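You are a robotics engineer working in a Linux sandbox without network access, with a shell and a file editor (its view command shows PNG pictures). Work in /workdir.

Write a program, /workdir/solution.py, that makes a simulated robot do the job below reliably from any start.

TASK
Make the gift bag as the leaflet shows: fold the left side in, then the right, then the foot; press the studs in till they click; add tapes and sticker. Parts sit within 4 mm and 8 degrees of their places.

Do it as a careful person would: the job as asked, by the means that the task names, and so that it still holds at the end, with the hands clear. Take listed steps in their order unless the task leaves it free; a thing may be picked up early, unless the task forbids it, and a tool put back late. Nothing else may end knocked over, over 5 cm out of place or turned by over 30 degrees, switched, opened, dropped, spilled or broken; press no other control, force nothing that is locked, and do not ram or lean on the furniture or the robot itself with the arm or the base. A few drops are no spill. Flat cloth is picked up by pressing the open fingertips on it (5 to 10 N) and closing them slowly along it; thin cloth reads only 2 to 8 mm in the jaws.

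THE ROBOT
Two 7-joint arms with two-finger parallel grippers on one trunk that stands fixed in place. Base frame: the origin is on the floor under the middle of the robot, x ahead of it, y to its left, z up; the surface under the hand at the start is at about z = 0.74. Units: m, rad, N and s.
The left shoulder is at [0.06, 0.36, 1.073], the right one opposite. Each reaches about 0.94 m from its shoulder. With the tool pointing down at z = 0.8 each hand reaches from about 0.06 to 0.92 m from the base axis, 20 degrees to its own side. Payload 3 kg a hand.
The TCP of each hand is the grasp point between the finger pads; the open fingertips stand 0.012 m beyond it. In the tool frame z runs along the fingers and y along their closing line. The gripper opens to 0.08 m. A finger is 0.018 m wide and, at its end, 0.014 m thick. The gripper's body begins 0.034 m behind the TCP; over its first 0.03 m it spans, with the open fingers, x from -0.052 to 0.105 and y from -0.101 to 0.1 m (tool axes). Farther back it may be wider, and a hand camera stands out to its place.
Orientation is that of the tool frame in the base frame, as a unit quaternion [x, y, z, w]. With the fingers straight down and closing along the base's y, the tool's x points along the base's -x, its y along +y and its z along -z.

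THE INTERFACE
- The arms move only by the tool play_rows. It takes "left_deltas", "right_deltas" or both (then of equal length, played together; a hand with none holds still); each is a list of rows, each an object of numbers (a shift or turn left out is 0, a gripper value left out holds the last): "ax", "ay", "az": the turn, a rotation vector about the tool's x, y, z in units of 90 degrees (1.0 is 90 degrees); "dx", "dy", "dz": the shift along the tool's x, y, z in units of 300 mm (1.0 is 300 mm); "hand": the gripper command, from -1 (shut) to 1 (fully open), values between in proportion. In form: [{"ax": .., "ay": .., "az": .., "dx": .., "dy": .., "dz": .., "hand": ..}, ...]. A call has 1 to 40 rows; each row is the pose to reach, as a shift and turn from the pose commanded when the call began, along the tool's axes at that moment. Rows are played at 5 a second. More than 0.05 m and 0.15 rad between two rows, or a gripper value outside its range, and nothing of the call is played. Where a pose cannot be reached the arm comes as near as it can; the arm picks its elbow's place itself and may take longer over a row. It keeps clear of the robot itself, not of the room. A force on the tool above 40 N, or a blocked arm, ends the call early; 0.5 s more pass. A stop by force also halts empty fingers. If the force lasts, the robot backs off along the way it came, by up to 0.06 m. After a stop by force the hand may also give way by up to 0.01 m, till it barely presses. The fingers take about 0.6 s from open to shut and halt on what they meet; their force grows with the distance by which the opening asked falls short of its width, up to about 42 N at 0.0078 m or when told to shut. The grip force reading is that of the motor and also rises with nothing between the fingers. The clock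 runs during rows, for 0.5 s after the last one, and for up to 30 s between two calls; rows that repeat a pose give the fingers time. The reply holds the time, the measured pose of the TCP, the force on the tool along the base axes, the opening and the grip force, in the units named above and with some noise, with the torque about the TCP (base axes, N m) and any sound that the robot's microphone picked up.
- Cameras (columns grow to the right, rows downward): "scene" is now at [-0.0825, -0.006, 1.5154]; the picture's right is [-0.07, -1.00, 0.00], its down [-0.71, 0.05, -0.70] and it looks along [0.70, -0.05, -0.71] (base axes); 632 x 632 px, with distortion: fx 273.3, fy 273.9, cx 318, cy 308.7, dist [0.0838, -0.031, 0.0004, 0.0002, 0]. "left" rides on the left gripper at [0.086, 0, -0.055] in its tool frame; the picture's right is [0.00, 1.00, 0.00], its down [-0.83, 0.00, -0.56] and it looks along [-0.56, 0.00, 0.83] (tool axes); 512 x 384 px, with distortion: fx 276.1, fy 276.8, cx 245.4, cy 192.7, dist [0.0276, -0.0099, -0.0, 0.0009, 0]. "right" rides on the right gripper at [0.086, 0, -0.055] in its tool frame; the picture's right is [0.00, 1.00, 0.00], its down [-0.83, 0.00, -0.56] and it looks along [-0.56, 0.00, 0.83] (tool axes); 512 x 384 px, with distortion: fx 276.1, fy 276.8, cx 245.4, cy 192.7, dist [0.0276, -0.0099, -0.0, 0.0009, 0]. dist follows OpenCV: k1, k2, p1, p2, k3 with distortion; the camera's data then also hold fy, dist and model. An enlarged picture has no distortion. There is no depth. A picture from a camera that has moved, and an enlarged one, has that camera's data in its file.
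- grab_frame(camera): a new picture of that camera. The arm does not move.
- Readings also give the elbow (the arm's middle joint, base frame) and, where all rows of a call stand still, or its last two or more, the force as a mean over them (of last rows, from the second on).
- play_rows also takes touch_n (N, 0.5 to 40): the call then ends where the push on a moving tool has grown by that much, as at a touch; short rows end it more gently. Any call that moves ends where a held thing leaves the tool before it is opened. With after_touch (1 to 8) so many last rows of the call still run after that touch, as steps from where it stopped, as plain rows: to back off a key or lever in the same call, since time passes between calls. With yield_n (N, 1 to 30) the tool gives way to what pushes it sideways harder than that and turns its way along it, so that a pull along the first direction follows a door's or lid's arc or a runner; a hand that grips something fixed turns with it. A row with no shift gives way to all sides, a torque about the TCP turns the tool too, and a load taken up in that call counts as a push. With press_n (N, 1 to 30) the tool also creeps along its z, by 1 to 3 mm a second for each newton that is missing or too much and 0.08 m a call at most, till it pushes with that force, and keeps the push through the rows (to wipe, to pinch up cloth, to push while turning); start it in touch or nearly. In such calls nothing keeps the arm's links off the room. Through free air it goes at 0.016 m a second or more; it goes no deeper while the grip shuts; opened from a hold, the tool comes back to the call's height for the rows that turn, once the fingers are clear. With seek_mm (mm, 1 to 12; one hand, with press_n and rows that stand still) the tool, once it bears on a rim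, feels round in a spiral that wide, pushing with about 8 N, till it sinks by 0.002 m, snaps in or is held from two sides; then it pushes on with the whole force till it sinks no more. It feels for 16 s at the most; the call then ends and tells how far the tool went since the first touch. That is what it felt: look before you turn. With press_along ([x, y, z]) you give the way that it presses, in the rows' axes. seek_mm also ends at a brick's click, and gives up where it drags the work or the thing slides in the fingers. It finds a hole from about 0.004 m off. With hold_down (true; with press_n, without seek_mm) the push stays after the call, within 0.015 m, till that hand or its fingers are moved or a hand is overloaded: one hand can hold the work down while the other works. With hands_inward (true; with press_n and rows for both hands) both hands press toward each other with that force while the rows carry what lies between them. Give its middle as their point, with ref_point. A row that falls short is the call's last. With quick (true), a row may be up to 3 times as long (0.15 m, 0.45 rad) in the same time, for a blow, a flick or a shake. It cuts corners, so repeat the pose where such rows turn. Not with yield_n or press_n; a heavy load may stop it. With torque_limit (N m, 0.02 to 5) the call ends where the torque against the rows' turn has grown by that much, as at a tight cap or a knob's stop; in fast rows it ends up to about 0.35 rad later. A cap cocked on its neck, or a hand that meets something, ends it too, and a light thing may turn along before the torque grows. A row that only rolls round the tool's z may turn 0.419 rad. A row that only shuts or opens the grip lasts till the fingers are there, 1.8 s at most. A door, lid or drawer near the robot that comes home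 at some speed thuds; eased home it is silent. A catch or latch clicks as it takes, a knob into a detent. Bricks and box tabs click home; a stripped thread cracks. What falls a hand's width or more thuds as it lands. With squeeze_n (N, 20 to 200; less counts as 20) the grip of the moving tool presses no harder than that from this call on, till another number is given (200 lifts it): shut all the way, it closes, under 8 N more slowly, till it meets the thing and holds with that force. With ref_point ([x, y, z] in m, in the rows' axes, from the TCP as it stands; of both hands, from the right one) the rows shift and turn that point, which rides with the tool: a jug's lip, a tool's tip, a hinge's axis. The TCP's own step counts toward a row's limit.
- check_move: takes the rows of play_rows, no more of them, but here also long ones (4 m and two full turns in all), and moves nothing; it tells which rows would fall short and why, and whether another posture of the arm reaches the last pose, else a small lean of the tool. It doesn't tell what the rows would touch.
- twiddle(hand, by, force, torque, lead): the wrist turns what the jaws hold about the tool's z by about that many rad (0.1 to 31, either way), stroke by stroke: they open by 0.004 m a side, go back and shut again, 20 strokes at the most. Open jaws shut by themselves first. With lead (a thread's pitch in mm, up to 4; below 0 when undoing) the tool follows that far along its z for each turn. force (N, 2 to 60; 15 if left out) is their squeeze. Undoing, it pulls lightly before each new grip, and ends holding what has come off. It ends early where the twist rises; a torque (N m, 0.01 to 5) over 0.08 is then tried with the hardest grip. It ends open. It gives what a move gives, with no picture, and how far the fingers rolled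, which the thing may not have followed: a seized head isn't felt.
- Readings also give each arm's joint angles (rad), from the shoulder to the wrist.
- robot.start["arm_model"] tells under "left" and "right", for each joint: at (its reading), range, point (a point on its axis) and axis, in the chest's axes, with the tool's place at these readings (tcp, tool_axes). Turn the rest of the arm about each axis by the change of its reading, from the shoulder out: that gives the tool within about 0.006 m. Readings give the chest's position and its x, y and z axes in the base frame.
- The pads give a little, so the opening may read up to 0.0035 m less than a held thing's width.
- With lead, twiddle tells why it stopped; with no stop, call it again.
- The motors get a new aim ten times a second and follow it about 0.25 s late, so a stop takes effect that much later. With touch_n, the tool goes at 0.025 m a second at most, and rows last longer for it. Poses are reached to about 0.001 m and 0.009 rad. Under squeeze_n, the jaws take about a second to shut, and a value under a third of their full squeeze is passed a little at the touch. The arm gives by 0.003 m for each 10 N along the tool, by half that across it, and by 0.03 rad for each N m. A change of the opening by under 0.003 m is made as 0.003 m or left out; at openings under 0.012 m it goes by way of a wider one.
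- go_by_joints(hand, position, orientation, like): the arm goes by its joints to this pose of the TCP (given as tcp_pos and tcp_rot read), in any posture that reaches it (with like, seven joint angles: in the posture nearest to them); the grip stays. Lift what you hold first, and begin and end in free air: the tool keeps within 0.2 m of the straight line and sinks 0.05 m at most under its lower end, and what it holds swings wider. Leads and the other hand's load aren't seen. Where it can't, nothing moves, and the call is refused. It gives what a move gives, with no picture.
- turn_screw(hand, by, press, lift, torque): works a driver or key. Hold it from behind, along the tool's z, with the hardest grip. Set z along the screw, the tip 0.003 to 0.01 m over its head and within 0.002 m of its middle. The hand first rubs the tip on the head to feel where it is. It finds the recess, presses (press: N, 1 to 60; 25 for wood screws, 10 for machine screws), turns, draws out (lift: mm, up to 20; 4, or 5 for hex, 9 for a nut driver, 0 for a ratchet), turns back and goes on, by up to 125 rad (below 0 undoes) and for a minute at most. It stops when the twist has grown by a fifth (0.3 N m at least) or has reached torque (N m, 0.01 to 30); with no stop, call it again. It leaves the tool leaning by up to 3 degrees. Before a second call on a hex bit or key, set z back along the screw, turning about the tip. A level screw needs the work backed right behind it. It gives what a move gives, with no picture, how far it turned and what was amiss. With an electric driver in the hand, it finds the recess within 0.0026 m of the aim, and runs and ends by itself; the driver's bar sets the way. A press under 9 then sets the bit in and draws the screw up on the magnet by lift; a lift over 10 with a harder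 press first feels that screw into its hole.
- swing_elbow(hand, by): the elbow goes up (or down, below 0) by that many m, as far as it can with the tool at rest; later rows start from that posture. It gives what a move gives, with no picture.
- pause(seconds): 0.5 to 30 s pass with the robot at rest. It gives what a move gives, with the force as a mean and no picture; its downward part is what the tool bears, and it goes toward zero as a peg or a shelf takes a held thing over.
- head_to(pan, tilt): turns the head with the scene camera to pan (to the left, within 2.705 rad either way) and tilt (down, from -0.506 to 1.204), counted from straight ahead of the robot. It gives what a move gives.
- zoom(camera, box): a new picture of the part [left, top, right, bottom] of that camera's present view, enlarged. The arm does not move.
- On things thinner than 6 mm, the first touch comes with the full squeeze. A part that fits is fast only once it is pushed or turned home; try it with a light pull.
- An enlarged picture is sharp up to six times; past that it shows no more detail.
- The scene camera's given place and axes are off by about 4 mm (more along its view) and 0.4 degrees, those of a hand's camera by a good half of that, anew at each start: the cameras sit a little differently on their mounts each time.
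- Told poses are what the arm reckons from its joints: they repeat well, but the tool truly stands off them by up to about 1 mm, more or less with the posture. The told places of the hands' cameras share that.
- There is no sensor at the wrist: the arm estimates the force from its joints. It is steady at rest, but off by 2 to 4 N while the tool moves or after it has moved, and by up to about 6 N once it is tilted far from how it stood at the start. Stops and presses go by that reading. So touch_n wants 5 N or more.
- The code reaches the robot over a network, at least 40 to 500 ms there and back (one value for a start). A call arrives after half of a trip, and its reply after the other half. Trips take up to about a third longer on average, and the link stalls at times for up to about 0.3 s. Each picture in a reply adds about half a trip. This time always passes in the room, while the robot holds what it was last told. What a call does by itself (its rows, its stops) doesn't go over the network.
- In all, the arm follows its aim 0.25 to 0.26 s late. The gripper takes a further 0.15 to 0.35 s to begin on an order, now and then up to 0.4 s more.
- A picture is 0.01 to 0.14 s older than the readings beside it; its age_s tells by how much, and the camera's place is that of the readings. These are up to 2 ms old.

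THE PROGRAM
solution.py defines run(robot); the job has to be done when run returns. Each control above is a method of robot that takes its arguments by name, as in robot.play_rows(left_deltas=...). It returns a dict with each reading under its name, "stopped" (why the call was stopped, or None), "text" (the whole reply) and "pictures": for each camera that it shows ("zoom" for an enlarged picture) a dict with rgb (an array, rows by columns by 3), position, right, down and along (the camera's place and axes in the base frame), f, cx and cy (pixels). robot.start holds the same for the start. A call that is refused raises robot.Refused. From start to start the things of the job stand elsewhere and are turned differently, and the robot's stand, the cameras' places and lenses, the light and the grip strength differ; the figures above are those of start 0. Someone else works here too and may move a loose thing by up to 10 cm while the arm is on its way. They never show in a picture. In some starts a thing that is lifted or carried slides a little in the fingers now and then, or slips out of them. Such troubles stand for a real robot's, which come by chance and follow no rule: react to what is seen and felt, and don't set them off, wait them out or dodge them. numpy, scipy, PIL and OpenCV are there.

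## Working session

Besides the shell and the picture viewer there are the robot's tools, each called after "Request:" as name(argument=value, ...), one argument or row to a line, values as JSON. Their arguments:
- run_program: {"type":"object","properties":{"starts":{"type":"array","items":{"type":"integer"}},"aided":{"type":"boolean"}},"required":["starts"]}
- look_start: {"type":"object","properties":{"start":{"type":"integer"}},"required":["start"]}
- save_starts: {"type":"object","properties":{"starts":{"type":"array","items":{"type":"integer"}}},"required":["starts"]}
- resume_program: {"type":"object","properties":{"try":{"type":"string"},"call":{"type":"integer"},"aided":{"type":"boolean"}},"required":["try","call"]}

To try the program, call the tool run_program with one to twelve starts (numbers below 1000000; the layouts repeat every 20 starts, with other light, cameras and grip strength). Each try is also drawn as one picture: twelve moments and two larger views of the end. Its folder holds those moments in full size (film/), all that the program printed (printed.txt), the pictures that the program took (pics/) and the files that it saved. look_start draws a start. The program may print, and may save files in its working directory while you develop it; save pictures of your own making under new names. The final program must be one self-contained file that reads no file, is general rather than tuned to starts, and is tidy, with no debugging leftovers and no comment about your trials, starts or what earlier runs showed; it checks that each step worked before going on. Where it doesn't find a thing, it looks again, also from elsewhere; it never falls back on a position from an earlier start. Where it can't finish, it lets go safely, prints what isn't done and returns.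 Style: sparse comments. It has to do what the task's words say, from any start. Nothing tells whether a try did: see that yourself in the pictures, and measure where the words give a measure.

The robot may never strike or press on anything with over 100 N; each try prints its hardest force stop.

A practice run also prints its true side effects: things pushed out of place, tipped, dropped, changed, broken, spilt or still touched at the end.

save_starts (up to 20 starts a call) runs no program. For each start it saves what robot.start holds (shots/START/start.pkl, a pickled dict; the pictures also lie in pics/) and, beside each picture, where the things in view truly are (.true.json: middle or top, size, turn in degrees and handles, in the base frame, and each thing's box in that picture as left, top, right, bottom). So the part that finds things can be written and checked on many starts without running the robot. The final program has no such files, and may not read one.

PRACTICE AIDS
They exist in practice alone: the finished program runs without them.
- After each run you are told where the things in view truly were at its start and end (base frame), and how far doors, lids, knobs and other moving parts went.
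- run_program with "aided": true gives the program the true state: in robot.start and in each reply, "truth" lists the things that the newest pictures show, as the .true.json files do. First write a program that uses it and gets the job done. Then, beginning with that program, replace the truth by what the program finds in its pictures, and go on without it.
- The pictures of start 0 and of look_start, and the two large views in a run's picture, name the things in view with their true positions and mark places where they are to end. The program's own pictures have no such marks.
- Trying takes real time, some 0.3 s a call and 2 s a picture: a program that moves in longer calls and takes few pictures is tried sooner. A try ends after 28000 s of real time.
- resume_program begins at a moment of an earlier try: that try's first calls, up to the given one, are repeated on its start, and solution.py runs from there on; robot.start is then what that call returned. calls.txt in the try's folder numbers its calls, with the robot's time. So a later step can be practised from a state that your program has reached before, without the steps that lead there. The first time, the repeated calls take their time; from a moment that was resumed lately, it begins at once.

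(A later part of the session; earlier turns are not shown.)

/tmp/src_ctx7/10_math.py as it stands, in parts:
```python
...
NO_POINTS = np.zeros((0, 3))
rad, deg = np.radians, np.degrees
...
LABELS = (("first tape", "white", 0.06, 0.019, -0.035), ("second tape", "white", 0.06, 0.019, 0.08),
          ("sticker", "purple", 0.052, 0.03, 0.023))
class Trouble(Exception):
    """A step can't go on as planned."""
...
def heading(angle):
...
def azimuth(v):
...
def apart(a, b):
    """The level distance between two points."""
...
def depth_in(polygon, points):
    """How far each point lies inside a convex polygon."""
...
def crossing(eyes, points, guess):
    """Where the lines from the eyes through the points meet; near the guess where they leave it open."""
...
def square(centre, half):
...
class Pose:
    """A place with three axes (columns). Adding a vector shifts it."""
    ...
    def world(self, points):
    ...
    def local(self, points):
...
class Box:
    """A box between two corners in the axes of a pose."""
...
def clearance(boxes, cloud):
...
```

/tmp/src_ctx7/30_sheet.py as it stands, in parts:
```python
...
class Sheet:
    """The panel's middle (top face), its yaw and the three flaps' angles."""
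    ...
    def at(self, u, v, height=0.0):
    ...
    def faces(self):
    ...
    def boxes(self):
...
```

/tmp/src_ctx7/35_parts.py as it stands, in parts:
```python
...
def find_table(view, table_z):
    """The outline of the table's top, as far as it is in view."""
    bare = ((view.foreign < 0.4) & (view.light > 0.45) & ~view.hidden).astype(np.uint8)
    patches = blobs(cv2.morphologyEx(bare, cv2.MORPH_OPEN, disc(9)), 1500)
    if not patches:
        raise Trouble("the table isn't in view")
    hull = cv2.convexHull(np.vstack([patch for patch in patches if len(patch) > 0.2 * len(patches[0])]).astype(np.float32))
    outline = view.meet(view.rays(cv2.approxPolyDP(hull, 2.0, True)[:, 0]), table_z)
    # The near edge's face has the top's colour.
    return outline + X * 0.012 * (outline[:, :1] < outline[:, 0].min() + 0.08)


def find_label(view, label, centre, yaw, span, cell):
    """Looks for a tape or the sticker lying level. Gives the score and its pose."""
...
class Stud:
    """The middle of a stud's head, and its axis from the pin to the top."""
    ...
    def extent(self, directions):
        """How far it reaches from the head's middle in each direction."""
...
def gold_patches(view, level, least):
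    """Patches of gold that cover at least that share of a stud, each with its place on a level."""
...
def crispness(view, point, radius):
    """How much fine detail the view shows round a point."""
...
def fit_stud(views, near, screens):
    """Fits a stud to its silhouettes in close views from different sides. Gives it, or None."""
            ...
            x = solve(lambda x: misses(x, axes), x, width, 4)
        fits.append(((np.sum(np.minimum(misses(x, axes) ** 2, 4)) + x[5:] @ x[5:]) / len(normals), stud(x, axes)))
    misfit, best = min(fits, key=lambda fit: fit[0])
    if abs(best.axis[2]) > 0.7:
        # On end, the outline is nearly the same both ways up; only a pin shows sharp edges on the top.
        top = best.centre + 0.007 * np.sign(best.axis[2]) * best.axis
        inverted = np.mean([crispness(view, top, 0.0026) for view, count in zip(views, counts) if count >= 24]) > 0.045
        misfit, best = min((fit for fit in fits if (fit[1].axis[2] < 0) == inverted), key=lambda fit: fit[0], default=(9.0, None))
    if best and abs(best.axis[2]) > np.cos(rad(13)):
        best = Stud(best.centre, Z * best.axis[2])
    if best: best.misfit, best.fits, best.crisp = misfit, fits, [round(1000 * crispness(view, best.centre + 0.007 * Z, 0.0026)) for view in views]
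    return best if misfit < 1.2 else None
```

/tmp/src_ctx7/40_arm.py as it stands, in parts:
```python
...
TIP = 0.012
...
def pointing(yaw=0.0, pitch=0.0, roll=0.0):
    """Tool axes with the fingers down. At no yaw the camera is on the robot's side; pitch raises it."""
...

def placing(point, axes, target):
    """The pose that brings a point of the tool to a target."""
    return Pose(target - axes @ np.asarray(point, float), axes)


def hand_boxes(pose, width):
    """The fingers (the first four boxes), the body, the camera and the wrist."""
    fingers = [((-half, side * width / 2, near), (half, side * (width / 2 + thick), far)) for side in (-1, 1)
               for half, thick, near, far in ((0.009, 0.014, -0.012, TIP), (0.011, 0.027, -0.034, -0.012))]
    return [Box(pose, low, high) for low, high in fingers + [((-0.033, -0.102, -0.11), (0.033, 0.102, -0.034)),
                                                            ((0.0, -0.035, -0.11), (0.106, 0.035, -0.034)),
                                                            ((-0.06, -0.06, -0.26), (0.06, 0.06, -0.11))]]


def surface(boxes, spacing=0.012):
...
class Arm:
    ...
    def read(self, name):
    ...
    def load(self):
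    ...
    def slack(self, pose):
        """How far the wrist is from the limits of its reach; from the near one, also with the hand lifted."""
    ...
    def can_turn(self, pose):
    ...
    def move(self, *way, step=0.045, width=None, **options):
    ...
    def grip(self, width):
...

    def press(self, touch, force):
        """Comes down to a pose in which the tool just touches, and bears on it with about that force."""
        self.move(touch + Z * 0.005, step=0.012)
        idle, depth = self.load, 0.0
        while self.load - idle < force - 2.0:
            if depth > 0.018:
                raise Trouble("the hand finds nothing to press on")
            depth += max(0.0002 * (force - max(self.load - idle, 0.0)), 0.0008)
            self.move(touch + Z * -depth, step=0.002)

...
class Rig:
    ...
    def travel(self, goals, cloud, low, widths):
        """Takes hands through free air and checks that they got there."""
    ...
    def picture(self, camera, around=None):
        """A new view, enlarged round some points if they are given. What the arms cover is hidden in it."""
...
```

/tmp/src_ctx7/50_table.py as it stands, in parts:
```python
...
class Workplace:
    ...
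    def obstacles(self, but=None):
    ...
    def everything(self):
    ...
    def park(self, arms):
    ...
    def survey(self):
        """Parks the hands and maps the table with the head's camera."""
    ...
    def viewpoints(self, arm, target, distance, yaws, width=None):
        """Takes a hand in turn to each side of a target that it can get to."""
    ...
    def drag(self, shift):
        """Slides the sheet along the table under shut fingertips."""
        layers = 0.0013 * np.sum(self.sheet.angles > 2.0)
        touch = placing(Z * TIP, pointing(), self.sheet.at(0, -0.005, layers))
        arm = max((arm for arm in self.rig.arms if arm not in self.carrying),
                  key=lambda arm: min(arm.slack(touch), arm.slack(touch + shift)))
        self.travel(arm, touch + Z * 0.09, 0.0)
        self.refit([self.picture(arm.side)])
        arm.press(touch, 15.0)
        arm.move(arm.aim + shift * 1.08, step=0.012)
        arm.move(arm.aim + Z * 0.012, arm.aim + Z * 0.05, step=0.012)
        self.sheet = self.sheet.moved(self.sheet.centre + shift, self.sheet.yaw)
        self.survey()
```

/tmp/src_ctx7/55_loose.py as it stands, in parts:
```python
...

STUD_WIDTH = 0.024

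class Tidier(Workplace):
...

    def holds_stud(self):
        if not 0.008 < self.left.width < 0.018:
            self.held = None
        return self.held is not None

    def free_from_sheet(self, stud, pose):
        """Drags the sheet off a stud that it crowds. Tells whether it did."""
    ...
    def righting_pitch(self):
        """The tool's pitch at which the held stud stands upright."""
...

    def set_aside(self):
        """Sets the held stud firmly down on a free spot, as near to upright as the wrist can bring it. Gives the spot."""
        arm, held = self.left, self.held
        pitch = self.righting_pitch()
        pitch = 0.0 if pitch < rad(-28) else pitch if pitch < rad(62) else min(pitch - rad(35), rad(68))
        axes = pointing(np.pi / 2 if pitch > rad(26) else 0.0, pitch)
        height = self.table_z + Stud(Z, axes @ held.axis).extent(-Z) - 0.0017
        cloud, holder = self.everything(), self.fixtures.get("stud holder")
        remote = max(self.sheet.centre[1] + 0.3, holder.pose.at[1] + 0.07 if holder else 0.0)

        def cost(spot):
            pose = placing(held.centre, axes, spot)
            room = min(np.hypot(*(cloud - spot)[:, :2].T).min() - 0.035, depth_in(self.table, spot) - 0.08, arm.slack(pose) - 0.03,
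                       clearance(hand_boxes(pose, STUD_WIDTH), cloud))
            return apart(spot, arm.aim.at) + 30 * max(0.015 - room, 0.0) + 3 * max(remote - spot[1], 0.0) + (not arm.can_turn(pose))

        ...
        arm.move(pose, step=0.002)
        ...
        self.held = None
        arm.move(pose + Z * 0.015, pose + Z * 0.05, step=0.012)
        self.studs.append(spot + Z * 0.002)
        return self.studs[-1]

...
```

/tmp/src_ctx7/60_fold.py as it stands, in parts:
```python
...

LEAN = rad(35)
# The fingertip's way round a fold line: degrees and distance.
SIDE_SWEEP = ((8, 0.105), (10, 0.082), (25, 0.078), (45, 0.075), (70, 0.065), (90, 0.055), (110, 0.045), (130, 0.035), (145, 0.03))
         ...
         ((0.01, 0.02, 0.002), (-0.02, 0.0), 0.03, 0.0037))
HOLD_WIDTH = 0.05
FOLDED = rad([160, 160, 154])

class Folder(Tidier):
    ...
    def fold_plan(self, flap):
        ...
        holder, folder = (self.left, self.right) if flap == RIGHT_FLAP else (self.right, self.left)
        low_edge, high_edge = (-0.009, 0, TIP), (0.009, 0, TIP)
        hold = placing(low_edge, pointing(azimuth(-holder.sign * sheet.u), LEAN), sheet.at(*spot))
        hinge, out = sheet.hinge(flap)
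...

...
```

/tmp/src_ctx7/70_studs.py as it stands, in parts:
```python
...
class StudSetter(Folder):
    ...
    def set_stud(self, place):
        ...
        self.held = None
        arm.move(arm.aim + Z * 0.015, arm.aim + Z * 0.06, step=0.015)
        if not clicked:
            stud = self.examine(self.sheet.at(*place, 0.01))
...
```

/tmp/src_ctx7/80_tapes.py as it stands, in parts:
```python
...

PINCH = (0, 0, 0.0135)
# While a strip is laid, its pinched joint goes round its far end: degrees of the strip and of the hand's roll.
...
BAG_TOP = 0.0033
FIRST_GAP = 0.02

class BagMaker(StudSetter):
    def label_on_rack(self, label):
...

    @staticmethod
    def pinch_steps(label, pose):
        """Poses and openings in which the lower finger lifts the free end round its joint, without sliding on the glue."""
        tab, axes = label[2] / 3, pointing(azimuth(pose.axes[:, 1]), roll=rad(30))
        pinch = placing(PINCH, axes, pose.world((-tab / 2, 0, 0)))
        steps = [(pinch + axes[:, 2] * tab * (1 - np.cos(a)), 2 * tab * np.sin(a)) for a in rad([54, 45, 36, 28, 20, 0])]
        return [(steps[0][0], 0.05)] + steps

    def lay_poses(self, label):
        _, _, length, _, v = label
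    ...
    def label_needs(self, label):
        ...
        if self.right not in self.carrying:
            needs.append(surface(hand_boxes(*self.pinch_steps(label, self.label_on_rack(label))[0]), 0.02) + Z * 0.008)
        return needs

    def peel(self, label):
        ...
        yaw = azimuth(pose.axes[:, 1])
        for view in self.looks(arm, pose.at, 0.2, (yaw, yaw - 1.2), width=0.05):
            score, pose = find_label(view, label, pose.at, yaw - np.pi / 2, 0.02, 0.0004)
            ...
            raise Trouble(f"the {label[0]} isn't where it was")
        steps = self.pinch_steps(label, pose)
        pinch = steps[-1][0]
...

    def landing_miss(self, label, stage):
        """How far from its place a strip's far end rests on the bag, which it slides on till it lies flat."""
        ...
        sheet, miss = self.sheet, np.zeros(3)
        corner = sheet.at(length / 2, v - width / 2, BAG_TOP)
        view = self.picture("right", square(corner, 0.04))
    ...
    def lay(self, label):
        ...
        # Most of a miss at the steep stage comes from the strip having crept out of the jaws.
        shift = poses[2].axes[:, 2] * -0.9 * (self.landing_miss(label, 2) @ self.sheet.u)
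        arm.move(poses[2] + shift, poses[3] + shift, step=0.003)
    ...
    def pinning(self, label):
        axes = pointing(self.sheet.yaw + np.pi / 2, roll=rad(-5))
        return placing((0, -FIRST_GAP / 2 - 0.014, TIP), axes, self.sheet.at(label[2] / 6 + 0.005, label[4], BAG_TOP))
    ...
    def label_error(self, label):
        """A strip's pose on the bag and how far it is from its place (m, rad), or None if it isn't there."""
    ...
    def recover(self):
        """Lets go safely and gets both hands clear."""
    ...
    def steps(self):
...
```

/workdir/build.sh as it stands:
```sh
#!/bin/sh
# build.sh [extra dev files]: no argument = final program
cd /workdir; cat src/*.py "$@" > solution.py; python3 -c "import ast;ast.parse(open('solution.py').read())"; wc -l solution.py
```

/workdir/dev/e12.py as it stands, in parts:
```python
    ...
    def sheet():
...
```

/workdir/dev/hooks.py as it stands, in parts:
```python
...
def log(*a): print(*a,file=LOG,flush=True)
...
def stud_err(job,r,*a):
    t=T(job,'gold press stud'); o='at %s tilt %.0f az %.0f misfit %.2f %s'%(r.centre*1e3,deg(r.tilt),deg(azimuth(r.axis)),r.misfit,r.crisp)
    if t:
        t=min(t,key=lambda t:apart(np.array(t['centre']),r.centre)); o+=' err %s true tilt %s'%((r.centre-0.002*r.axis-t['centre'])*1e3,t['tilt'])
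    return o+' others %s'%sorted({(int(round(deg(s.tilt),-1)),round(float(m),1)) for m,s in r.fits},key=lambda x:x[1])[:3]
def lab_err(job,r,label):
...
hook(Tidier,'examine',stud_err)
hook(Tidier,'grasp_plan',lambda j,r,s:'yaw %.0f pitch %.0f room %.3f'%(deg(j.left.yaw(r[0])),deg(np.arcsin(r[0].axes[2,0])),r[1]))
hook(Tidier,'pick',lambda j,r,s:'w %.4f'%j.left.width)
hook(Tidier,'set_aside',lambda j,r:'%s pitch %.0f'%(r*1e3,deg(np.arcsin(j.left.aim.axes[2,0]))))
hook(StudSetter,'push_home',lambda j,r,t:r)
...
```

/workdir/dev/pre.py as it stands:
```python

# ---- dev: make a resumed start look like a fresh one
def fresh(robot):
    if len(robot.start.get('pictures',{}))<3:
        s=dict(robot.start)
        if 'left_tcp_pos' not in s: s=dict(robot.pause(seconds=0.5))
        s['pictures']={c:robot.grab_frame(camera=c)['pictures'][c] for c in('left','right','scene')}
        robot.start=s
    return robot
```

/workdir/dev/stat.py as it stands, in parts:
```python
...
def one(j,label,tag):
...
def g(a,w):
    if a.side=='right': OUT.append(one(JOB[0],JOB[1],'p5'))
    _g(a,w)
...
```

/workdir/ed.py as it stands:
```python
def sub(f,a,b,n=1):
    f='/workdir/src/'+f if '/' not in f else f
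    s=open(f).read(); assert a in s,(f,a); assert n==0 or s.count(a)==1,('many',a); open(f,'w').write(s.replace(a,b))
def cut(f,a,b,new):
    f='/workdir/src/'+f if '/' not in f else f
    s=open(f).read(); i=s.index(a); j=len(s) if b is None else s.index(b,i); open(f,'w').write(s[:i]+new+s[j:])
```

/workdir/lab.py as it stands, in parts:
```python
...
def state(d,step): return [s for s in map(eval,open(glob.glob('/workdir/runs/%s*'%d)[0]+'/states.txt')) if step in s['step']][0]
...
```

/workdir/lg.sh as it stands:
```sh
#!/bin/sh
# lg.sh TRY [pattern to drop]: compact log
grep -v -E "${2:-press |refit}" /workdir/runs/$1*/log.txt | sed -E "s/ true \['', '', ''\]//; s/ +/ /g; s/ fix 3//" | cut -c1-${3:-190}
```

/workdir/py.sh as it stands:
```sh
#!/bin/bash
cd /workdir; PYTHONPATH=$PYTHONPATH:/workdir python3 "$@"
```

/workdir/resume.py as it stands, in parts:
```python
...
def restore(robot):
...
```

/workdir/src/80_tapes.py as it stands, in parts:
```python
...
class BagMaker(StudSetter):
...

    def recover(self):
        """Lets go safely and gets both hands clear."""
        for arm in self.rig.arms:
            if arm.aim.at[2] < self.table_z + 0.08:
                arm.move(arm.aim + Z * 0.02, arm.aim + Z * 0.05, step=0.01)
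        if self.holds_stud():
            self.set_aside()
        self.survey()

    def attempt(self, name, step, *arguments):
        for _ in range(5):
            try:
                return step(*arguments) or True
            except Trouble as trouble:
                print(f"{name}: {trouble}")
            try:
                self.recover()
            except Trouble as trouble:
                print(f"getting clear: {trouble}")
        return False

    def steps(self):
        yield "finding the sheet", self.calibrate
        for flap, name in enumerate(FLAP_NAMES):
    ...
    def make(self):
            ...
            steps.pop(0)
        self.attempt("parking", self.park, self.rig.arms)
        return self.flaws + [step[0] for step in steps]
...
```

```bash
cd /workdir && cat > /tmp/e.py <<'EOF'
from ed import *
sub('40_arm.py','''    return [Box(pose, low, high) for low, high in fingers + [((-0.033, -0.102, -0.11), (0.033, 0.102, -0.034)),
                                                            ((0.0, -0.035, -0.11), (0.106, 0.035, -0.034)),
                                                            ((-0.06, -0.06, -0.26), (0.06, 0.06, -0.11))]]
''','''    body = [((-0.033, -0.102, -0.11), (0.033, 0.102, -0.034)), ((-0.052, -0.102, -0.11), (0.0, 0.102, -0.044)),
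            ((0.0, -0.035, -0.11), (0.106, 0.035, -0.034)), ((-0.06, -0.06, -0.26), (0.06, 0.06, -0.11))]
    return [Box(pose, low, high) for low, high in fingers + body]
''')
sub('40_arm.py','''    def press(self, touch, force):''','''    def lift(self, back=Z):
        self.move(self.aim + back * 0.015, self.aim + back * 0.05, step=0.012)

    def press(self, touch, force):''')
sub('40_arm.py','''def placing(point, axes, target):''','''def placing(point, axes, target):''')
sub('35_parts.py','''    if best and abs(best.axis[2]) > np.cos(rad(13)):
        best = Stud(best.centre, Z * best.axis[2])
    if best: best.misfit, best.fits, best.crisp = misfit, fits, [round(1000 * crispness(view, best.centre + 0.007 * Z, 0.0026)) for view in views]
''','')
sub('50_table.py','''        arm.move(arm.aim + Z * 0.012, arm.aim + Z * 0.05, step=0.012)
''','''        arm.lift()
''')
cut('55_loose.py','STUD_WIDTH = 0.024','    def holds_stud','''STUD_WIDTH, HOLD_WIDTH = 0.024, 0.05
LEAN = rad(35)
LOW_EDGE, HIGH_EDGE = (-0.009, 0, TIP), (0.009, 0, TIP)
RESTING_TILTS = rad([0, 33, -33, 92, -92, 180])


class Tidier(Workplace):
    def examine(self, near):
        """Looks closely at a stud from two sides or more."""
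        self.studs = [place for place in self.studs if apart(place, near) > 0.012] + [near]
        views, places, screens = [], [], self.sheet.boxes()[:3] + list(self.fixtures.values())
        for _ in self.viewpoints(self.left, near, 0.19, (0.0, -1.3, 1.3, -2.5), STUD_WIDTH):
            view = self.picture("left", square(near, 0.04))
            found = [place for place, _ in gold_patches(view, near[2], 0.4) if apart(place, near) < 0.035]
            if found:
                views, places = views[-2:] + [view], places[-2:] + [min(found, key=lambda place: apart(place, near))]
                near = self.studs[-1] = crossing([view.eye.at for view in views], places, near)
                stud = fit_stud(views, near, screens) if len(views) > 1 else None
                if stud:
                    self.studs[-1] = stud.centre
                    return self.at_rest(stud)
            elif depth_in(self.table, near) < 0 or clearance(screens, near[None]) > 0.04:
                break
        self.studs.pop()
        raise Trouble("the stud isn't to be seen there")

    def at_rest(self, stud):
        """Rounds a stud's tilt and height to those at which it can lie on a level."""
        tilt = min(RESTING_TILTS, key=lambda tilt: abs(tilt - stud.tilt))
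        if abs(tilt - stud.tilt) > rad(13) or self.way_off_flap(stud).any():
            return stud
        stud = Stud(stud.centre, Z * np.cos(tilt) + heading(azimuth(stud.axis)) * np.sin(tilt))
        floor = self.table_z + 0.001 * (depth_in(self.sheet.faces()[3], stud.centre) > 0)
        rise = stud.centre[2] - stud.extent(-Z) - floor
        return Stud(stud.centre - Z * rise * (abs(rise) < 0.0025), stud.axis)

    def way_off_flap(self, stud):
        """The shift that slides a stud off the nearest free edge of an open flap; zero if it is on none."""
        for box, angle in zip(self.sheet.boxes(), self.sheet.angles):
            spot = box.pose.local(stud.centre)
            if angle < 1.0 and 0.002 < spot[2] < 0.012 and np.all((spot > box.low) & (spot < box.high) | (Z > 0)):
                ways = [(box.high[0] + 0.012 - spot[0]) * X, (box.high[1] + 0.012 - spot[1]) * Y, (box.low[1] - 0.012 - spot[1]) * Y]
                return box.pose.axes @ min(ways, key=np.linalg.norm)
        return np.zeros(3)

    def grasp_plan(self, stud, clutter=NO_POINTS):
        """The best pose in which to take a stud by its head, and the room that it leaves."""
        if abs(stud.axis[2]) > 0.999:
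            yaws = [(yaw, 0.0005 * abs(yaw)) for yaw in np.arange(-30, 13) * np.pi / 24]
        else:
            yaws = [(azimuth(-stud.axis), 0.0), (azimuth(stud.axis), 0.005)]
        cloud = np.vstack([self.obstacles(but=stud.centre), surface(self.sheet.boxes()[:3], 0.006), clutter])
        cloud = cloud[(cloud[:, 2] > stud.centre[2] - 0.003) & (np.linalg.norm(cloud - stud.centre, axis=1) < 0.25)]
        # The wrist turns a stud farthest that is held off the middle, and an inverted one only if taken with the camera low.
        best_across, best_pitch = -0.0025 * (stud.tilt > rad(20)), rad(-15) * (stud.tilt > rad(150))
        options = []
        for (yaw, penalty), pitch, across in product(yaws, rad([0, -8, 8, -15, 15, -24, 24]), (-0.004, -0.0025, 0, 0.0025, 0.004)):
            below = stud.extent(-Z) - 0.0005 - (0.009 + np.sign(pitch) * across) * abs(np.sin(pitch))
            depth = max(0.008, TIP - below / np.cos(pitch))
            penalty += 0.02 * abs(pitch - best_pitch) + 0.6 * abs(across - best_across) + (depth - 0.008)
            options.append((penalty, placing((across, 0, depth), pointing(yaw, pitch), stud.centre)))
        best, least = None, np.inf
        for penalty, pose in sorted(options, key=lambda option: option[0]):
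            if penalty < least and self.left.can_turn(pose):
                room = min(self.left.slack(pose), *(clearance(hand_boxes(pose + pose.axes[:, 2] * -lift, STUD_WIDTH), cloud)
                                                    for lift in (0.0, 0.02)))
                cost = penalty + np.interp(room, (-1.0, 0.002, 0.008), (4.0, 0.005, 0.0))
                if cost < least:
                    best, least = (pose, room), cost
        if best is None:
            raise Trouble("the hand can't turn to the stud")
        return best

    def pick(self, stud):
        """Takes a stud. One on a flap may be caught in it, so it is slid off while the other hand holds the sheet."""
        arm, (pose, room) = self.left, self.grasp_plan(stud)
        if room < 0.001 and self.free_from_sheet(stud, pose):
            stud = self.examine(stud.centre)
            pose, room = self.grasp_plan(stud)
        way_off = self.way_off_flap(stud)
        hold = placing(LOW_EDGE, pointing(-np.pi / 2, LEAN), self.sheet.centre - Y * 0.055)
        steadied = way_off.any() and stud.centre[1] > self.sheet.centre[1] + 0.08 and self.right.slack(hold) > 0
        back = -pose.axes[:, 2]
        self.travel(arm, pose + back * 0.055, STUD_WIDTH, 0.06)
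        view = self.picture("left")
        if not any(apart(place, stud.centre) < 0.005 for place, _ in gold_patches(view, stud.centre[2], 0.3)):
            raise Trouble("the stud has gone")
        if steadied:
            self.rig.travel({self.right: hold + Z * 0.03}, self.everything(), self.table_z + 0.1, {self.right: HOLD_WIDTH})
            self.right.press(hold, 14.0)
        arm.move(pose + back * 0.015, step=0.02)
        idle = arm.load
        arm.move(pose, step=0.006)
        if arm.load - idle > 9.0:
            raise Trouble("the fingers bear on something beside the stud")
        arm.grip(0.0)
        self.studs = [place for place in self.studs if apart(place, stud.centre) > 0.012]
        self.held = Stud(pose.local(stud.centre) * (1, 0, 1), stud.axis @ pose.axes * (1, 0, 1))
        if steadied:
            arm.move(pose + way_off, step=0.004)
        arm.lift(back)
        if steadied:
            self.right.lift()
        if not self.holds_stud():
            raise Trouble("the fingers missed the stud")

''')
cut('55_loose.py','    def set_aside(self):','        axes = pointing(np.pi / 2 if','''    def set_aside(self, righting=True):
        """Sets the held stud firmly down on a free spot, as near to upright as the wrist can bring it. Gives the spot."""
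        arm, held = self.left, self.held
        pitches = [pitch for pitch in self.righting_pitch() - RESTING_TILTS if righting and rad(-33) < pitch < rad(75)]
        pitch = min(pitches[0], rad(52)) if pitches else 0.0
''')
sub('55_loose.py','''        arm.move(pose + Z * 0.015, pose + Z * 0.05, step=0.012)
''','''        arm.lift()
''')
sub('60_fold.py','LEAN = rad(35)\n','')
sub('60_fold.py','HOLD_WIDTH = 0.05\n','')
sub('60_fold.py','''        low_edge, high_edge = (-0.009, 0, TIP), (0.009, 0, TIP)
''','')
sub('60_fold.py','low_edge','LOW_EDGE',0)
sub('60_fold.py','high_edge','HIGH_EDGE',0)
sub('70_studs.py','''        arm.move(arm.aim + Z * 0.015, arm.aim + Z * 0.06, step=0.015)
''','''        arm.lift()
''')
cut('80_tapes.py','    def recover(self):','    def steps(self):','''    def recover(self):
        """Lets go safely and gets both hands clear."""
        for arm in self.rig.arms:
            if arm.aim.at[2] < self.table_z + 0.08:
                arm.lift()
        if self.holds_stud():
            self.set_aside(righting=False)
        self.park(self.rig.arms)

    def attempt(self, name, step, *arguments):
        """Tries a step some times, with a fresh look after each setback. Tells whether it was done."""
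        for setbacks in range(6):
            try:
                if setbacks:
                    self.recover()
                    self.survey()
                step(*arguments)
                return True
            except Trouble as trouble:
                print(f"{name}: {trouble}")
        return False

''')
sub('80_tapes.py','''self.attempt("parking", self.park, self.rig.arms)''','''self.attempt("getting clear", self.recover)''')
sub('/workdir/dev/hooks.py',"""o='at %s tilt %.0f az %.0f misfit %.2f %s'%(r.centre*1e3,deg(r.tilt),deg(azimuth(r.axis)),r.misfit,r.crisp)""","""o='at %s tilt %.0f az %.0f'%(r.centre*1e3,deg(r.tilt),deg(azimuth(r.axis)))""")
sub('/workdir/dev/hooks.py',"""    return o+' others %s'%sorted({(int(round(deg(s.tilt),-1)),round(float(m),1)) for m,s in r.fits},key=lambda x:x[1])[:3]""","    return o")
sub('/workdir/dev/hooks.py',"lambda j,r,s:'yaw %.0f pitch %.0f room %.3f'%(deg(j.left.yaw(r[0])),deg(np.arcsin(r[0].axes[2,0])),r[1])","lambda j,r,s,*a:'yaw %.0f pitch %.0f at %s room %.4f'%(deg(j.left.yaw(r[0])),deg(np.arcsin(r[0].axes[2,0])),r[0].local(s.centre)*1e3,r[1])")
sub('/workdir/dev/hooks.py',"lambda j,r:'%s pitch","lambda j,r,*a:'%s pitch")
EOF
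./py.sh /tmp/e.py && ./build.sh && cat > /tmp/t.py <<'EOF'
exec(open('/workdir/lab.py').read())
import pickle,time
def job(tr,step,start):
    ST=state(tr,step); A=np.array
    class R: pass
    r=R(); r.start=pickle.load(open('/workdir/shots/%d/start.pkl'%start,'rb'))
    j=BagMaker(r)
    j.sheet=Sheet(ST['sheet']); j.table=A(ST['table']); j.table_z=ST['table_z']; j.filled=ST['filled']; j.studs=[A(s) for s in ST['studs']]
    j.fixtures={k:Box(Pose(a,b),A(c),A(d)) for k,(a,b,c,d) in ST['fixtures'].items()}
    return j
def plan(j,s):
    t=time.time(); s=j.at_rest(s); p,r=j.grasp_plan(s); print('yaw %.0f pitch %.0f'%(deg(j.left.yaw(p)),deg(np.arcsin(p.axes[2,0]))),p.local(s.centre)*1e3,'room %.4f'%r,'%.2fs'%(time.time()-t),s.centre*1e3,deg(s.tilt),j.way_off_flap(s)*1e3); return p
j=job('075_start53','stud 3',13); plan(j,Stud((.4444,.1714,.7509))); print(j.fixtures['stud holder'].pose.local(np.array((.4444,.1714,.7509)))*1e3)
j=job('075_start54','left side',14); p=plan(j,Stud((.735,.1416,.7646),Z*np.cos(.3)+heading(rad(-91))*np.sin(.3)))
hold = placing(LOW_EDGE, pointing(-np.pi / 2, LEAN), j.sheet.centre - Y * 0.055)
print(j.right.slack(hold),clearance(hand_boxes(p,.024),surface(hand_boxes(hold,.05))),clearance(hand_boxes(p+Z*.05,.024),surface(hand_boxes(hold,.05))),clearance(hand_boxes(hold,.05),j.obstacles()))
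for t in (180,92,33,0): plan(j,Stud((.5,.35,.74+Stud(Z,Z*np.cos(rad(t))+X*np.sin(rad(t))).extent(-Z)),Z*np.cos(rad(t))+X*np.sin(rad(t))))
EOF
./py.sh /tmp/t.py
```

```text
1613 solution.py
yaw 53 pitch 0 [-4.  0.  8.] room 0.0058 0.28s [444.4 171.4 749.2] 8.102757220463912e-05 [0. 0. 0.]
[29.  12.3 10.7]
yaw 89 pitch 0 [-4.  0.  8.] room 0.0037 0.02s [735.  141.6 764.6] 17.188733854109906 [23.8 -0.4  0. ]
0.1698940480671185 0.029316610817378498 0.03152703188513616 0.0937639825567974
yaw 0 pitch -15 [-2.5  0.  10.4] room 0.0412 0.05s [500.  350.  745.4] 179.9999189724278 [0. 0. 0.]
yaw -180 pitch 0 [-2.5 -0.   8. ] room 0.0342 0.01s [500.  350.  747.4] 91.99999999999801 [0. 0. 0.]
yaw -180 pitch 0 [-2.5 -0.   8. ] room 0.0351 0.01s [500.  350.  748.4] 33.00000000008822 [0. 0. 0.]
yaw 0 pitch 0 [0. 0. 8.] room 0.0375 0.05s [500.  350.  749.4] 8.102757220463912e-05 [0. 0. 0.]
```

```bash
cd /workdir
cat > /tmp/e.py <<'EOF'
from ed import *
sub('80_tapes.py','PINCH = (0, 0, 0.0135)','PINCH = (0, 0, 0.015)')
sub('80_tapes.py','FIRST_GAP = 0.02','PEEL_WIDTH, FIRST_GAP = 0.06, 0.02')
cut('80_tapes.py','    @staticmethod\n    def pinch_steps','    def lay_poses','''    @staticmethod
    def pinching(label, pose, angle, width):
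        """The pose in which the lower pad bears a strip's free end, bent up till it makes that angle with the fingers."""
        tab, axes = label[2] / 3, pointing(azimuth(pose.axes[:, 1]), roll=rad(30))
        shut = placing(PINCH, axes, pose.world((-tab / 2, 0, 0)))
        return shut + axes @ (0, tab * np.sin(rad(angle)) - width / 2, tab * (1 - np.cos(rad(angle))))

''')
sub('80_tapes.py','''            needs.append(surface(hand_boxes(*self.pinch_steps(label, self.label_on_rack(label))[0]), 0.02) + Z * 0.008)
''','''            needs.append(surface(hand_boxes(self.pinching(label, self.label_on_rack(label), 45, PEEL_WIDTH), PEEL_WIDTH), 0.02))
''')
cut('80_tapes.py','        steps = self.pinch_steps(label, pose)','    def landing_miss','''        under = self.pinching(label, pose, 45, PEEL_WIDTH) + Z * -0.0124
        outside = under + pose.axes[:, 0] * -0.005
        self.travel(arm, outside + outside.axes[:, 2] * -0.035, PEEL_WIDTH, 0.12)
        arm.move(outside, step=0.012)
        arm.move(under, *[self.pinching(label, pose, angle, PEEL_WIDTH) for angle in (45, 36, 28, 20)], step=0.0025)
        widths = np.linspace(PEEL_WIDTH, 2 * label[2] / 3 * np.sin(rad(20)), 15)
        arm.move(*[self.pinching(label, pose, 20, width) for width in widths], width=widths)
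        arm.move(self.pinching(label, pose, 0, 0.0), width=0.0)
        if arm.width > 0.004:
            arm.grip(PEEL_WIDTH)
            arm.move(under, outside, outside + outside.axes[:, 2] * -0.035, step=0.005)
            raise Trouble(f"the {label[0]} is wedged between the fingers")
        arm.move(*[arm.aim + pose.axes @ (ahead, 0, rise) for ahead, rise in ((0, 0.008), (0.005, 0.02), (0.01, 0.06))], step=0.005)
        if find_label(self.picture("right"), label, pose.at, azimuth(pose.axes[:, 0]), 0.008, 0.0005)[0] > 0.4:
            raise Trouble(f"the {label[0]} stayed on the holder")
        self.carrying[arm] = label

''')
sub('80_tapes.py','width=0.05):','width=PEEL_WIDTH):')
sub('80_tapes.py','shift = poses[2].axes[:, 2] * -0.9 * (self.landing_miss(label, 2) @ self.sheet.u)','shift = poses[2].axes[:, 2] * -0.9 * np.clip(self.landing_miss(label, 2) @ self.sheet.u, -0.002, 0.008)')
sub('80_tapes.py','roll=rad(-5))','roll=rad(-10))')
EOF
./py.sh /tmp/e.py; grep -h label_err runs/06[6-9]*/log.txt runs/075*/log.txt | sed -E 's/array//g; s/ +/ /g' | cut -c1-130 | head -50
```

```text
 250 381 label_error seen [ 1.1 -33.5] 1.4 true [(([ 0.8, -33. , 4. ]), 0.0)]
 286 441 label_error seen [ 3. 80.9] 0.0 true [(([ 3.8, 80.9, 4. ]), 0.0)]
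 326 504 label_error seen [-0.4 25.5] 0.0 true [(([-0.1, 25. , 4. ]), 0.0)]
 250 381 label_error seen [ 0.5 -33.5] 1.4 true [(([ 0.4, -33. , 4. ]), 0.0)]
 285 440 label_error seen [ 0. 81.] 0.0 true [(([-0.6, 81. , 4. ]), -1.0)]
 325 503 label_error seen [-1.5 25. ] 1.7 true [(([-1., 25., 5.]), -1.0)]
 343 564 label_error seen [ 2. -35.] 2.9 true [(([ 1., -35., 5.]), -1.0)]
 398 654 label_error seen [ 5. 78.5] 2.9 true [(([ 5., 80., 5.]), 0.0)]
 437 720 label_error seen [ 1. 24.] 3.3 true [(([ 1.4, 24. , 4. ]), -1.0)]
 218 362 label_error seen [ 1.2 -32.8] 0.0 true [(([ -0.1, -32.2, 4. ]), 0.0)]
 257 427 label_error seen [ 0.9 81.1] 4.3 true [(([-0.1, 81.3, 6. ]), -1.0)]
 298 496 label_error seen [-0. 24.] 1.7 true [(([ 0.1, 25. , 5. ]), 0.0)]
 260 385 label_error seen [ 4. -34.1] 1.4 true [(([ 4.4, -34.1, 6. ]), 1.0)]
 301 447 label_error seen [ 0.5 81.5] 1.4 true [(([-0.6, 81. , 4. ]), 0.0)]
 347 513 label_error seen [ 0.5 25. ] 0.0 true [(([ 0.5, 26. , 4. ]), 0.0)]
 254 477 label_error seen [ -3.5 -34.9] 0.0 true [(([ -4.2, -34.9, 4. ]), -1.0)]
 299 559 label_error seen [ 0.1 81.5] 1.4 true [(([-0.2, 81.1, 4. ]), -1.0)]
 339 636 label_error seen [-0.4 24.1] 1.7 true [(([-0.8, 23.3, 5. ]), 0.0)]
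 222 339 label_error seen [-28. -36.4] 1.4 true [(([-27.9, -35.7, 4. ]), 180.0)]
 227 431 label_error seen [ 1.4 -32.4] 0.0 true [(([ 0.7, -32. , 5. ]), 0.0)]
 268 508 label_error seen [ 0.4 81.5] 0.0 true [(([-0.2, 81.1, 4. ]), -1.0)]
 310 586 label_error seen [-0. 24.5] 1.7 true [(([ 0., 25., 5.]), 0.0)]
```

```bash
cd /workdir && cat > /tmp/e.py <<'EOF'
from ed import *
sub('80_tapes.py','corner = sheet.at(length / 2, v - width / 2, BAG_TOP)','corner = sheet.at(length / 2, v - width / 2 - 0.0013, BAG_TOP)')
EOF
./py.sh /tmp/e.py; cat > /tmp/x.py <<'EOF'
def nudge_test(j,label,tests):
    sheet=j.sheet; v=label[4]; lean=rad(40)
    hold=placing(LOW_EDGE,pointing(azimuth(-sheet.u),lean),sheet.at(-0.065,v+0.11 if v<0 else v-0.09,0.002))
    def spot(): return placing(LOW_EDGE,pointing(azimuth(sheet.u),lean),sheet.at(0.003,v,0.0035))
    log('clear',clearance(hand_boxes(hold,0.0),surface(hand_boxes(spot(),0.0))),j.left.slack(hold),j.right.slack(spot()))
    j.rig.travel({j.left:hold+Z*0.06+sheet.u*-0.02,j.right:spot()+Z*0.06+sheet.u*0.02},j.everything(),j.table_z+0.13,{j.left:0.0,j.right:0.0})
    j.left.move(hold+Z*0.02); j.left.press(hold,15.0)
    j.right.move(spot()+Z*0.02)
    log(one(j,label,'before'))
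    for f,du,dv in tests:
        j.right.press(spot(),f)
        a=j.right.aim
        j.right.move(a+sheet.u*du+sheet.v*dv,step=0.001)
        F=j.right.read('contact_force'); moved=sheet.local(sheet.centre+j.right.pose.at-a.at)*1e3
        j.right.move(j.right.aim+Z*0.015,step=0.003)
        log(f,du,dv,F,moved,one(j,label,'after'))
    for a in j.rig.arms: a.lift()
    j.park(j.rig.arms)
def run(robot):
    j=restore(robot)
    for k,label in enumerate(LABELS):
        j.attempt('take',j.peel,label); j.attempt('lay',j.lay,label); j.label_error(label)
        if k!=1: nudge_test(j,label,[(5,0.005,0),(5,-0.005,0),(10,0.005,0),(10,-0.005,0),(7,0,0.005),(7,0,-0.005)])
        j.attempt('smooth',j.smooth,label)
    j.park(j.rig.arms)
EOF
python3 resume.py 075_start53 'taking the first' dev/stat.py /tmp/x.py
```

```text
1774 solution.py
075_start53 185
```

Request:
resume_program(
  try="075_start53",
  call=185,
  aided=true,
)

```text
start 53: the program crashed; ended at 305 s after 10 calls; force stops 0; side effects: seam tape is still touched; picture: runs/080_start53/film.png
truly, at the start (base frame, m): printed sheet middle [0.429, -0.097, 0.74], turned -98.0 degrees; white tape strip middle [0.426, -0.386, 0.785], turned -126.0 degrees; white tape strip middle [0.475, -0.422, 0.785], turned -126.0 degrees; purple sticker middle [0.529, -0.458, 0.786], turned -126.0 degrees; gold press stud middle [0.445, 0.17, 0.747], turned -78.0 degrees; gold press stud middle [0.594, -0.089, 0.747], turned 46.0 degrees; gold press stud middle [0.588, -0.131, 0.747], turned 168.0 degrees; printed sheet left flap middle [0.448, 0.025, 0.756], turned to 19.5 degrees (shut 180.0, open 0.0); tape strip holder middle [0.467, -0.441, 0.762], turned -126.0 degrees; printed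 sheet right flap middle [0.414, -0.22, 0.756], turned to 19.5 degrees (shut 180.0, open 0.0); stud holder middle [0.452, 0.202, 0.748], turned -126.0 degrees; leaflet middle [0.73, -0.129, 0.873], turned -91.0 degrees; printed sheet foot flap middle [0.303, -0.08, 0.751], turned to 32.0 degrees (shut 180.0, open 0.0)
truly, at the end (base frame, m): printed sheet middle [0.454, -0.067, 0.74], turned -97.0 degrees; white tape strip middle [0.425, -0.388, 0.792], turned -126.0 degrees; white tape strip middle [0.475, -0.422, 0.785], turned -126.0 degrees; purple sticker middle [0.529, -0.458, 0.786], turned -126.0 degrees; gold press stud middle [0.358, -0.11, 0.749], turned -145.0 degrees; gold press stud middle [0.365, -0.055, 0.749], turned 40.0 degrees; gold press stud middle [0.372, -0.001, 0.749], turned 160.0 degrees; tape strip holder middle [0.467, -0.441, 0.762], turned -126.0 degrees; printed sheet right flap middle [0.451, -0.101, 0.744], turned to 179.7 degrees (shut 180.0, open 0.0); printed sheet foot flap middle [0.364, -0.055, 0.745], turned to 179.6 degrees (shut 180.0, open 0.0); printed sheet left flap middle [0.459, -0.033, 0.742], turned to 179.6 degrees (shut 180.0, open 0.0); leaflet middle [0.73, -0.129, 0.873], turned -91.0 degrees; stud holder middle [0.453, 0.203, 0.748], turned -126.0 degrees; box lid middle [0.63, 0.82, 0.897], turned -90.0 degrees
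truly, parts that move: printed sheet left flap turns from 180 (shut) to 0 (open) degrees: 19.5 at the start, 19.5 to 179.6 on the way, 179.6 at the end; printed sheet right flap turns from 180 (shut) to 0 (open) degrees: 19.5 at the start, 19.5 to 179.7 on the way, 179.7 at the end; printed sheet foot flap turns from 180 (shut) to 0 (open) degrees: 32 at the start, 32 to 179.6 on the way, 179.6 at the end
Traceback (most recent call last):
  File "solution.py", line 1771, in run
    j.attempt('take',j.peel,label); j.attempt('lay',j.lay,label); j.label_error(label)
    ~~~~~~~~~^^^^^^^^^^^^^^^^^^^^^
  File "solution.py", line 1651, in g
    r=f(self,*a,**k)
  File "solution.py", line 1595, in attempt
    step(*arguments)
    ~~~~^^^^^^^^^^^^
  File "solution.py", line 1651, in g
    r=f(self,*a,**k)
  File "solution.py", line 1481, in peel
    arm.move(*[self.pinching(label, pose, 20, width) for width in widths], width=widths)
    ~~~~~~~~^^^^^^^^^^^^^^^^^^^^^^^^^^^^^^^^^^^^^^^^^^^^^^^^^^^^^^^^^^^^^^^^^^^^^^^^^^^^
  File "solution.py", line 1698, in mv0
    if isinstance(k.get('width'),np.ndarray): lab_true(JOB[0],JOB[1],'pressed')
                                              ~~~~~~~~^^^^^^^^^^^^^^^^^^^^^^^^^
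  File "solution.py", line 1739, in lab_true
    def lab_true(j,l,tag): OUT.append(one(j,l,tag[:4]))
                                      ~~~^^^^^^^^^^^^^
  File "solution.py", line 1733, in one
    j.rig.picture('right'); t=T(j,'printed sheet')
    ^^^^^
AttributeError: 'int' object has no attribute 'rig'
```

```bash
cd /workdir && sed -i "s/if isinstance(k.get('width'),np.ndarray): lab_true/if isinstance(k.get('width'),np.ndarray) and k.get('step')==0.002: lab_true/" dev/hooks.py && sed -i "s/if a.side=='right': OUT/if a.side=='right' and w==FIRST_GAP: OUT/" dev/stat.py && python3 resume.py 075_start53 'taking the first' dev/stat.py /tmp/x.py
```

```text
1774 solution.py
075_start53 185
```

Request:
resume_program(
  try="075_start53",
  call=185,
  aided=true,
)

```text
start 53: the program ran to its end; ended at 623 s after 226 calls; force stops 0; side effects: none; picture: runs/081_start53/film.png
truly, at the start (base frame, m): printed sheet middle [0.429, -0.097, 0.74], turned -98.0 degrees; white tape strip middle [0.426, -0.386, 0.785], turned -126.0 degrees; white tape strip middle [0.475, -0.422, 0.785], turned -126.0 degrees; purple sticker middle [0.529, -0.458, 0.786], turned -126.0 degrees; gold press stud middle [0.445, 0.17, 0.747], turned -78.0 degrees; gold press stud middle [0.594, -0.089, 0.747], turned 46.0 degrees; gold press stud middle [0.588, -0.131, 0.747], turned 168.0 degrees; printed sheet left flap middle [0.448, 0.025, 0.756], turned to 19.5 degrees (shut 180.0, open 0.0); tape strip holder middle [0.467, -0.441, 0.762], turned -126.0 degrees; printed sheet right flap middle [0.414, -0.22, 0.756], turned to 19.5 degrees (shut 180.0, open 0.0); stud holder middle [0.452, 0.202, 0.748], turned -126.0 degrees; leaflet middle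 [0.73, -0.129, 0.873], turned -91.0 degrees; printed sheet foot flap middle [0.303, -0.08, 0.751], turned to 32.0 degrees (shut 180.0, open 0.0)
truly, at the end (base frame, m): printed sheet middle [0.459, -0.054, 0.74], turned -99.0 degrees; white tape strip middle [0.424, -0.05, 0.744], turned -99.0 degrees; white tape strip middle [0.537, -0.065, 0.744], turned -98.0 degrees; purple sticker middle [0.481, -0.057, 0.744], turned -98.0 degrees; gold press stud middle [0.363, -0.096, 0.749], turned -146.0 degrees; gold press stud middle [0.371, -0.041, 0.749], turned 38.0 degrees; gold press stud middle [0.379, 0.013, 0.749], turned 158.0 degrees; tape strip holder middle [0.467, -0.441, 0.762], turned -126.0 degrees; stud holder middle [0.453, 0.203, 0.748], turned -126.0 degrees; box lid middle [0.63, 0.82, 0.897], turned -90.0 degrees
truly, parts that move: printed sheet left flap turns from 180 (shut) to 0 (open) degrees: 19.5 at the start, 19.5 to 180.3 on the way, 179.6 at the end; printed sheet right flap turns from 180 (shut) to 0 (open) degrees: 19.5 at the start, 19.5 to 180.3 on the way, 179.7 at the end; printed sheet foot flap turns from 180 (shut) to 0 (open) degrees: 32 at the start, 32 to 180.3 on the way, 179.6 at the end
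```

```bash
cd /workdir; ./lg.sh 081 "refit|free_shift|survey|attempt" 260
```

```text
 199 313 peel w 0.0002
 199 313 >lay 
 205 322 landing_miss 2 [-0.3 0.6] bag[ 0. -1. -2.] [13. 0. 29.] -1/56 | 
 208 324 landing_miss 3 [-0.1 0.6] bag[ 0. -1. -2.] [11. 0. 25.] -1/45 | 
 216 332 press right want 7 load 5.3 depth 2.2 sunk 1.0
ST p5 bag[ 0. -1. -1.] [ 8. -0. 17.] 0/18 | gap bag[-1. -1. -2.] [ 4. 0. 17.] -1/43 | pres bag[ 0. 0. -2.] [ 8. -0. 15.] 0/12 | open bag[ 0. -1. -2.] [2. 1. 7.] 0/11 | up bag[-1. -1. -2.] [1. 1. 4.] 0/1 | 
 223 341 label_error seen [ 1.6 -35.8] 1.4 true [(array([ 1.2, -34.1, 4. ]), 0.0)]
clear 0.034527937743459323 0.22415403114899884 0.12288588135282352
 230 352 press left want 15 load 13.0 depth 7.0 sunk 1.0
before bag[ 0. -1. -2.] [ 1. -0. 4.] 0/1 | 
 234 356 press right want 5 load 5.4 depth 1.0 sunk 0.8
5 0.005 0 [3.0, 2.2, 2.9] [ 4.5 -0.7 0.1] after bag[ 0. 0. -2.] [ 1. -0. 4.] 0/0 | 
 239 362 press right want 5 load 4.1 depth 1.0 sunk 0.9
5 -0.005 0 [1.2, -3.5, 3.8] [-3.6 -0.6 -0. ] after bag[ 0. 0. -2.] [ 1. -0. 4.] 0/0 | 
 245 368 press right want 10 load 9.7 depth 2.9 sunk 0.8
10 0.005 0 [0.5, 5.5, 8.6] [ 3. -0.3 2. ] after bag[ 0. 0. -2.] [ 1. -0. 4.] 0/0 | 
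 251 375 press right want 10 load 9.7 depth 2.8 sunk 1.0
10 -0.005 0 [0.9, -7.8, 10.6] [-2. -0.3 2. ] after bag[-1. 0. -2.] [ 1. -0. 4.] 0/0 | 
 257 382 press right want 7 load 6.9 depth 2.2 sunk 0.9
7 0 0.005 [-5.2, 0.9, 9.9] [0.5 2.3 1.2] after bag[-1. 0. -2.] [2. 0. 4.] 0/0 | 
 263 389 press right want 7 load 6.4 depth 2.2 sunk 0.8
7 0 -0.005 [6.3, -0.9, 8.2] [ 1. -3.2 1.4] after bag[-1. 0. -2.] [ 1. -0. 4.] 0/0 | 
 272 406 label_error seen [ 1.1 -35.9] 1.4 true [(array([ 1.3, -35.1, 4. ]), 0.0)]
 286 441 peel w 0.0002
 286 441 >lay 
 292 450 landing_miss 2 [-3.8 1.3] bag[ 0. -1. -2.] [12. 2. 29.] 0/59 | 
 295 452 landing_miss 3 [-1.8 1.7] bag[ 0. -1. -2.] [10. 2. 25.] 0/45 | 
 298 453 landing_miss 3 [0.2 0.3] bag[ 0. -1. -2.] [12. 0. 25.] 0/46 | 
 307 462 press right want 7 load 4.8 depth 3.4 sunk 0.9
ST p5 bag[ 0. 0. -1.] [ 7. -2. 17.] 0/17 | gap bag[-1. -1. -2.] [ 3. -1. 17.] 0/45 | pres bag[-1. -1. -2.] [ 6. -0. 13.] 0/0 | open bag[-1. 1. -2.] [ 0. -1. 4.] 0/0 | up bag[-1. 0. -2.] [-1. -1. 4.] 0/0 | 
 314 472 label_error seen [-0.3 78.4] 0.0 true [(array([-1. , 78.6, 4. ]), 0.0)]
 316 473 label_error seen [ 0.1 79. ] 1.4 true [(array([-1. , 78.6, 4. ]), 0.0)]
 331 510 peel w 0.0001
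 331 510 >lay 
 337 518 landing_miss 2 [-2.1 -0.6] bag[-1. -1. -2.] [12. -0. 26.] 0/56 | 
 340 520 landing_miss 3 [0.6 0.2] bag[-1. -1. -2.] [12. 1. 22.] 0/42 | 
 348 528 press right want 7 load 5.6 depth 2.2 sunk 1.2
ST p5 bag[ 0. -1. -1.] [ 7. 0. 15.] 0/15 | gap bag[-9. -1. -2.] [ 6. -1. 15.] 0/8 | pres bag[-12. -1. -2.] [10. -0. 19.] 1/51 | open bag[-11. 0. -2.] [-0. -1. 4.] 1/0 | up bag[-11. -1. -2.] [-0. -1. 4.] 1/0 | 
 355 537 label_error seen [-0.3 21.9] 0.0 true [(array([-0.5, 22.2, 4. ]), 1.0)]
clear 0.019999999999999928 0.15554353044783992 0.17573557502807652
 361 548 press left want 15 load 11.8 depth 4.9 sunk -0.3
before bag[ 0. 0. -2.] [-0. -1. 4.] 1/0 | 
 365 552 press right want 5 load 6.6 depth 1.0 sunk 1.0
5 0.005 0 [1.2, 0.5, 0.3] [ 5.4 -0.4 -0. ] after bag[ 1. 0. -2.] [-0. -1. 4.] 1/0 | 
 371 558 press right want 5 load 4.2 depth 1.8 sunk 0.9
5 -0.005 0 [1.3, -3.4, 4.3] [-2.9 -0.4 0.8] after bag[ 1. 0. -2.] [-0. -1. 4.] 1/0 | 
 377 566 press right want 10 load 10.0 depth 3.3 sunk 1.3
10 0.005 0 [0.3, 5.9, 8.7] [ 2.7 -0.5 2.2] after bag[ 1. 0. -2.] [-0. -1. 4.] 1/0 | 
 384 574 press right want 10 load 10.2 depth 3.9 sunk 1.1
10 -0.005 0 [-0.2, -6.2, 9.4] [-1.7 0.1 2.8] after bag[ 0. 0. -2.] [-0. -1. 4.] 1/0 | 
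 390 581 press right want 7 load 7.0 depth 2.2 sunk 1.2
7 0 0.005 [-3.8, 0.5, 8.5] [0.3 2.3 1. ] after bag[ 0. 0. -2.] [-0. -1. 4.] 1/0 | 
 396 588 press right want 7 load 7.9 depth 2.2 sunk 1.1
7 0 -0.005 [4.8, -1.8, 6.5] [ 1. -3.4 1.2] after bag[ 0. 0. -2.] [-0. -1. 4.] 1/0 | 
 406 606 label_error seen [-0.3 21.9] 0.0 true [(array([-0.1, 22.2, 4. ]), 0.0)]
```

```bash
cd /workdir
./build.sh dev/hooks.py dev/stat.py
```

```text
1729 solution.py
```

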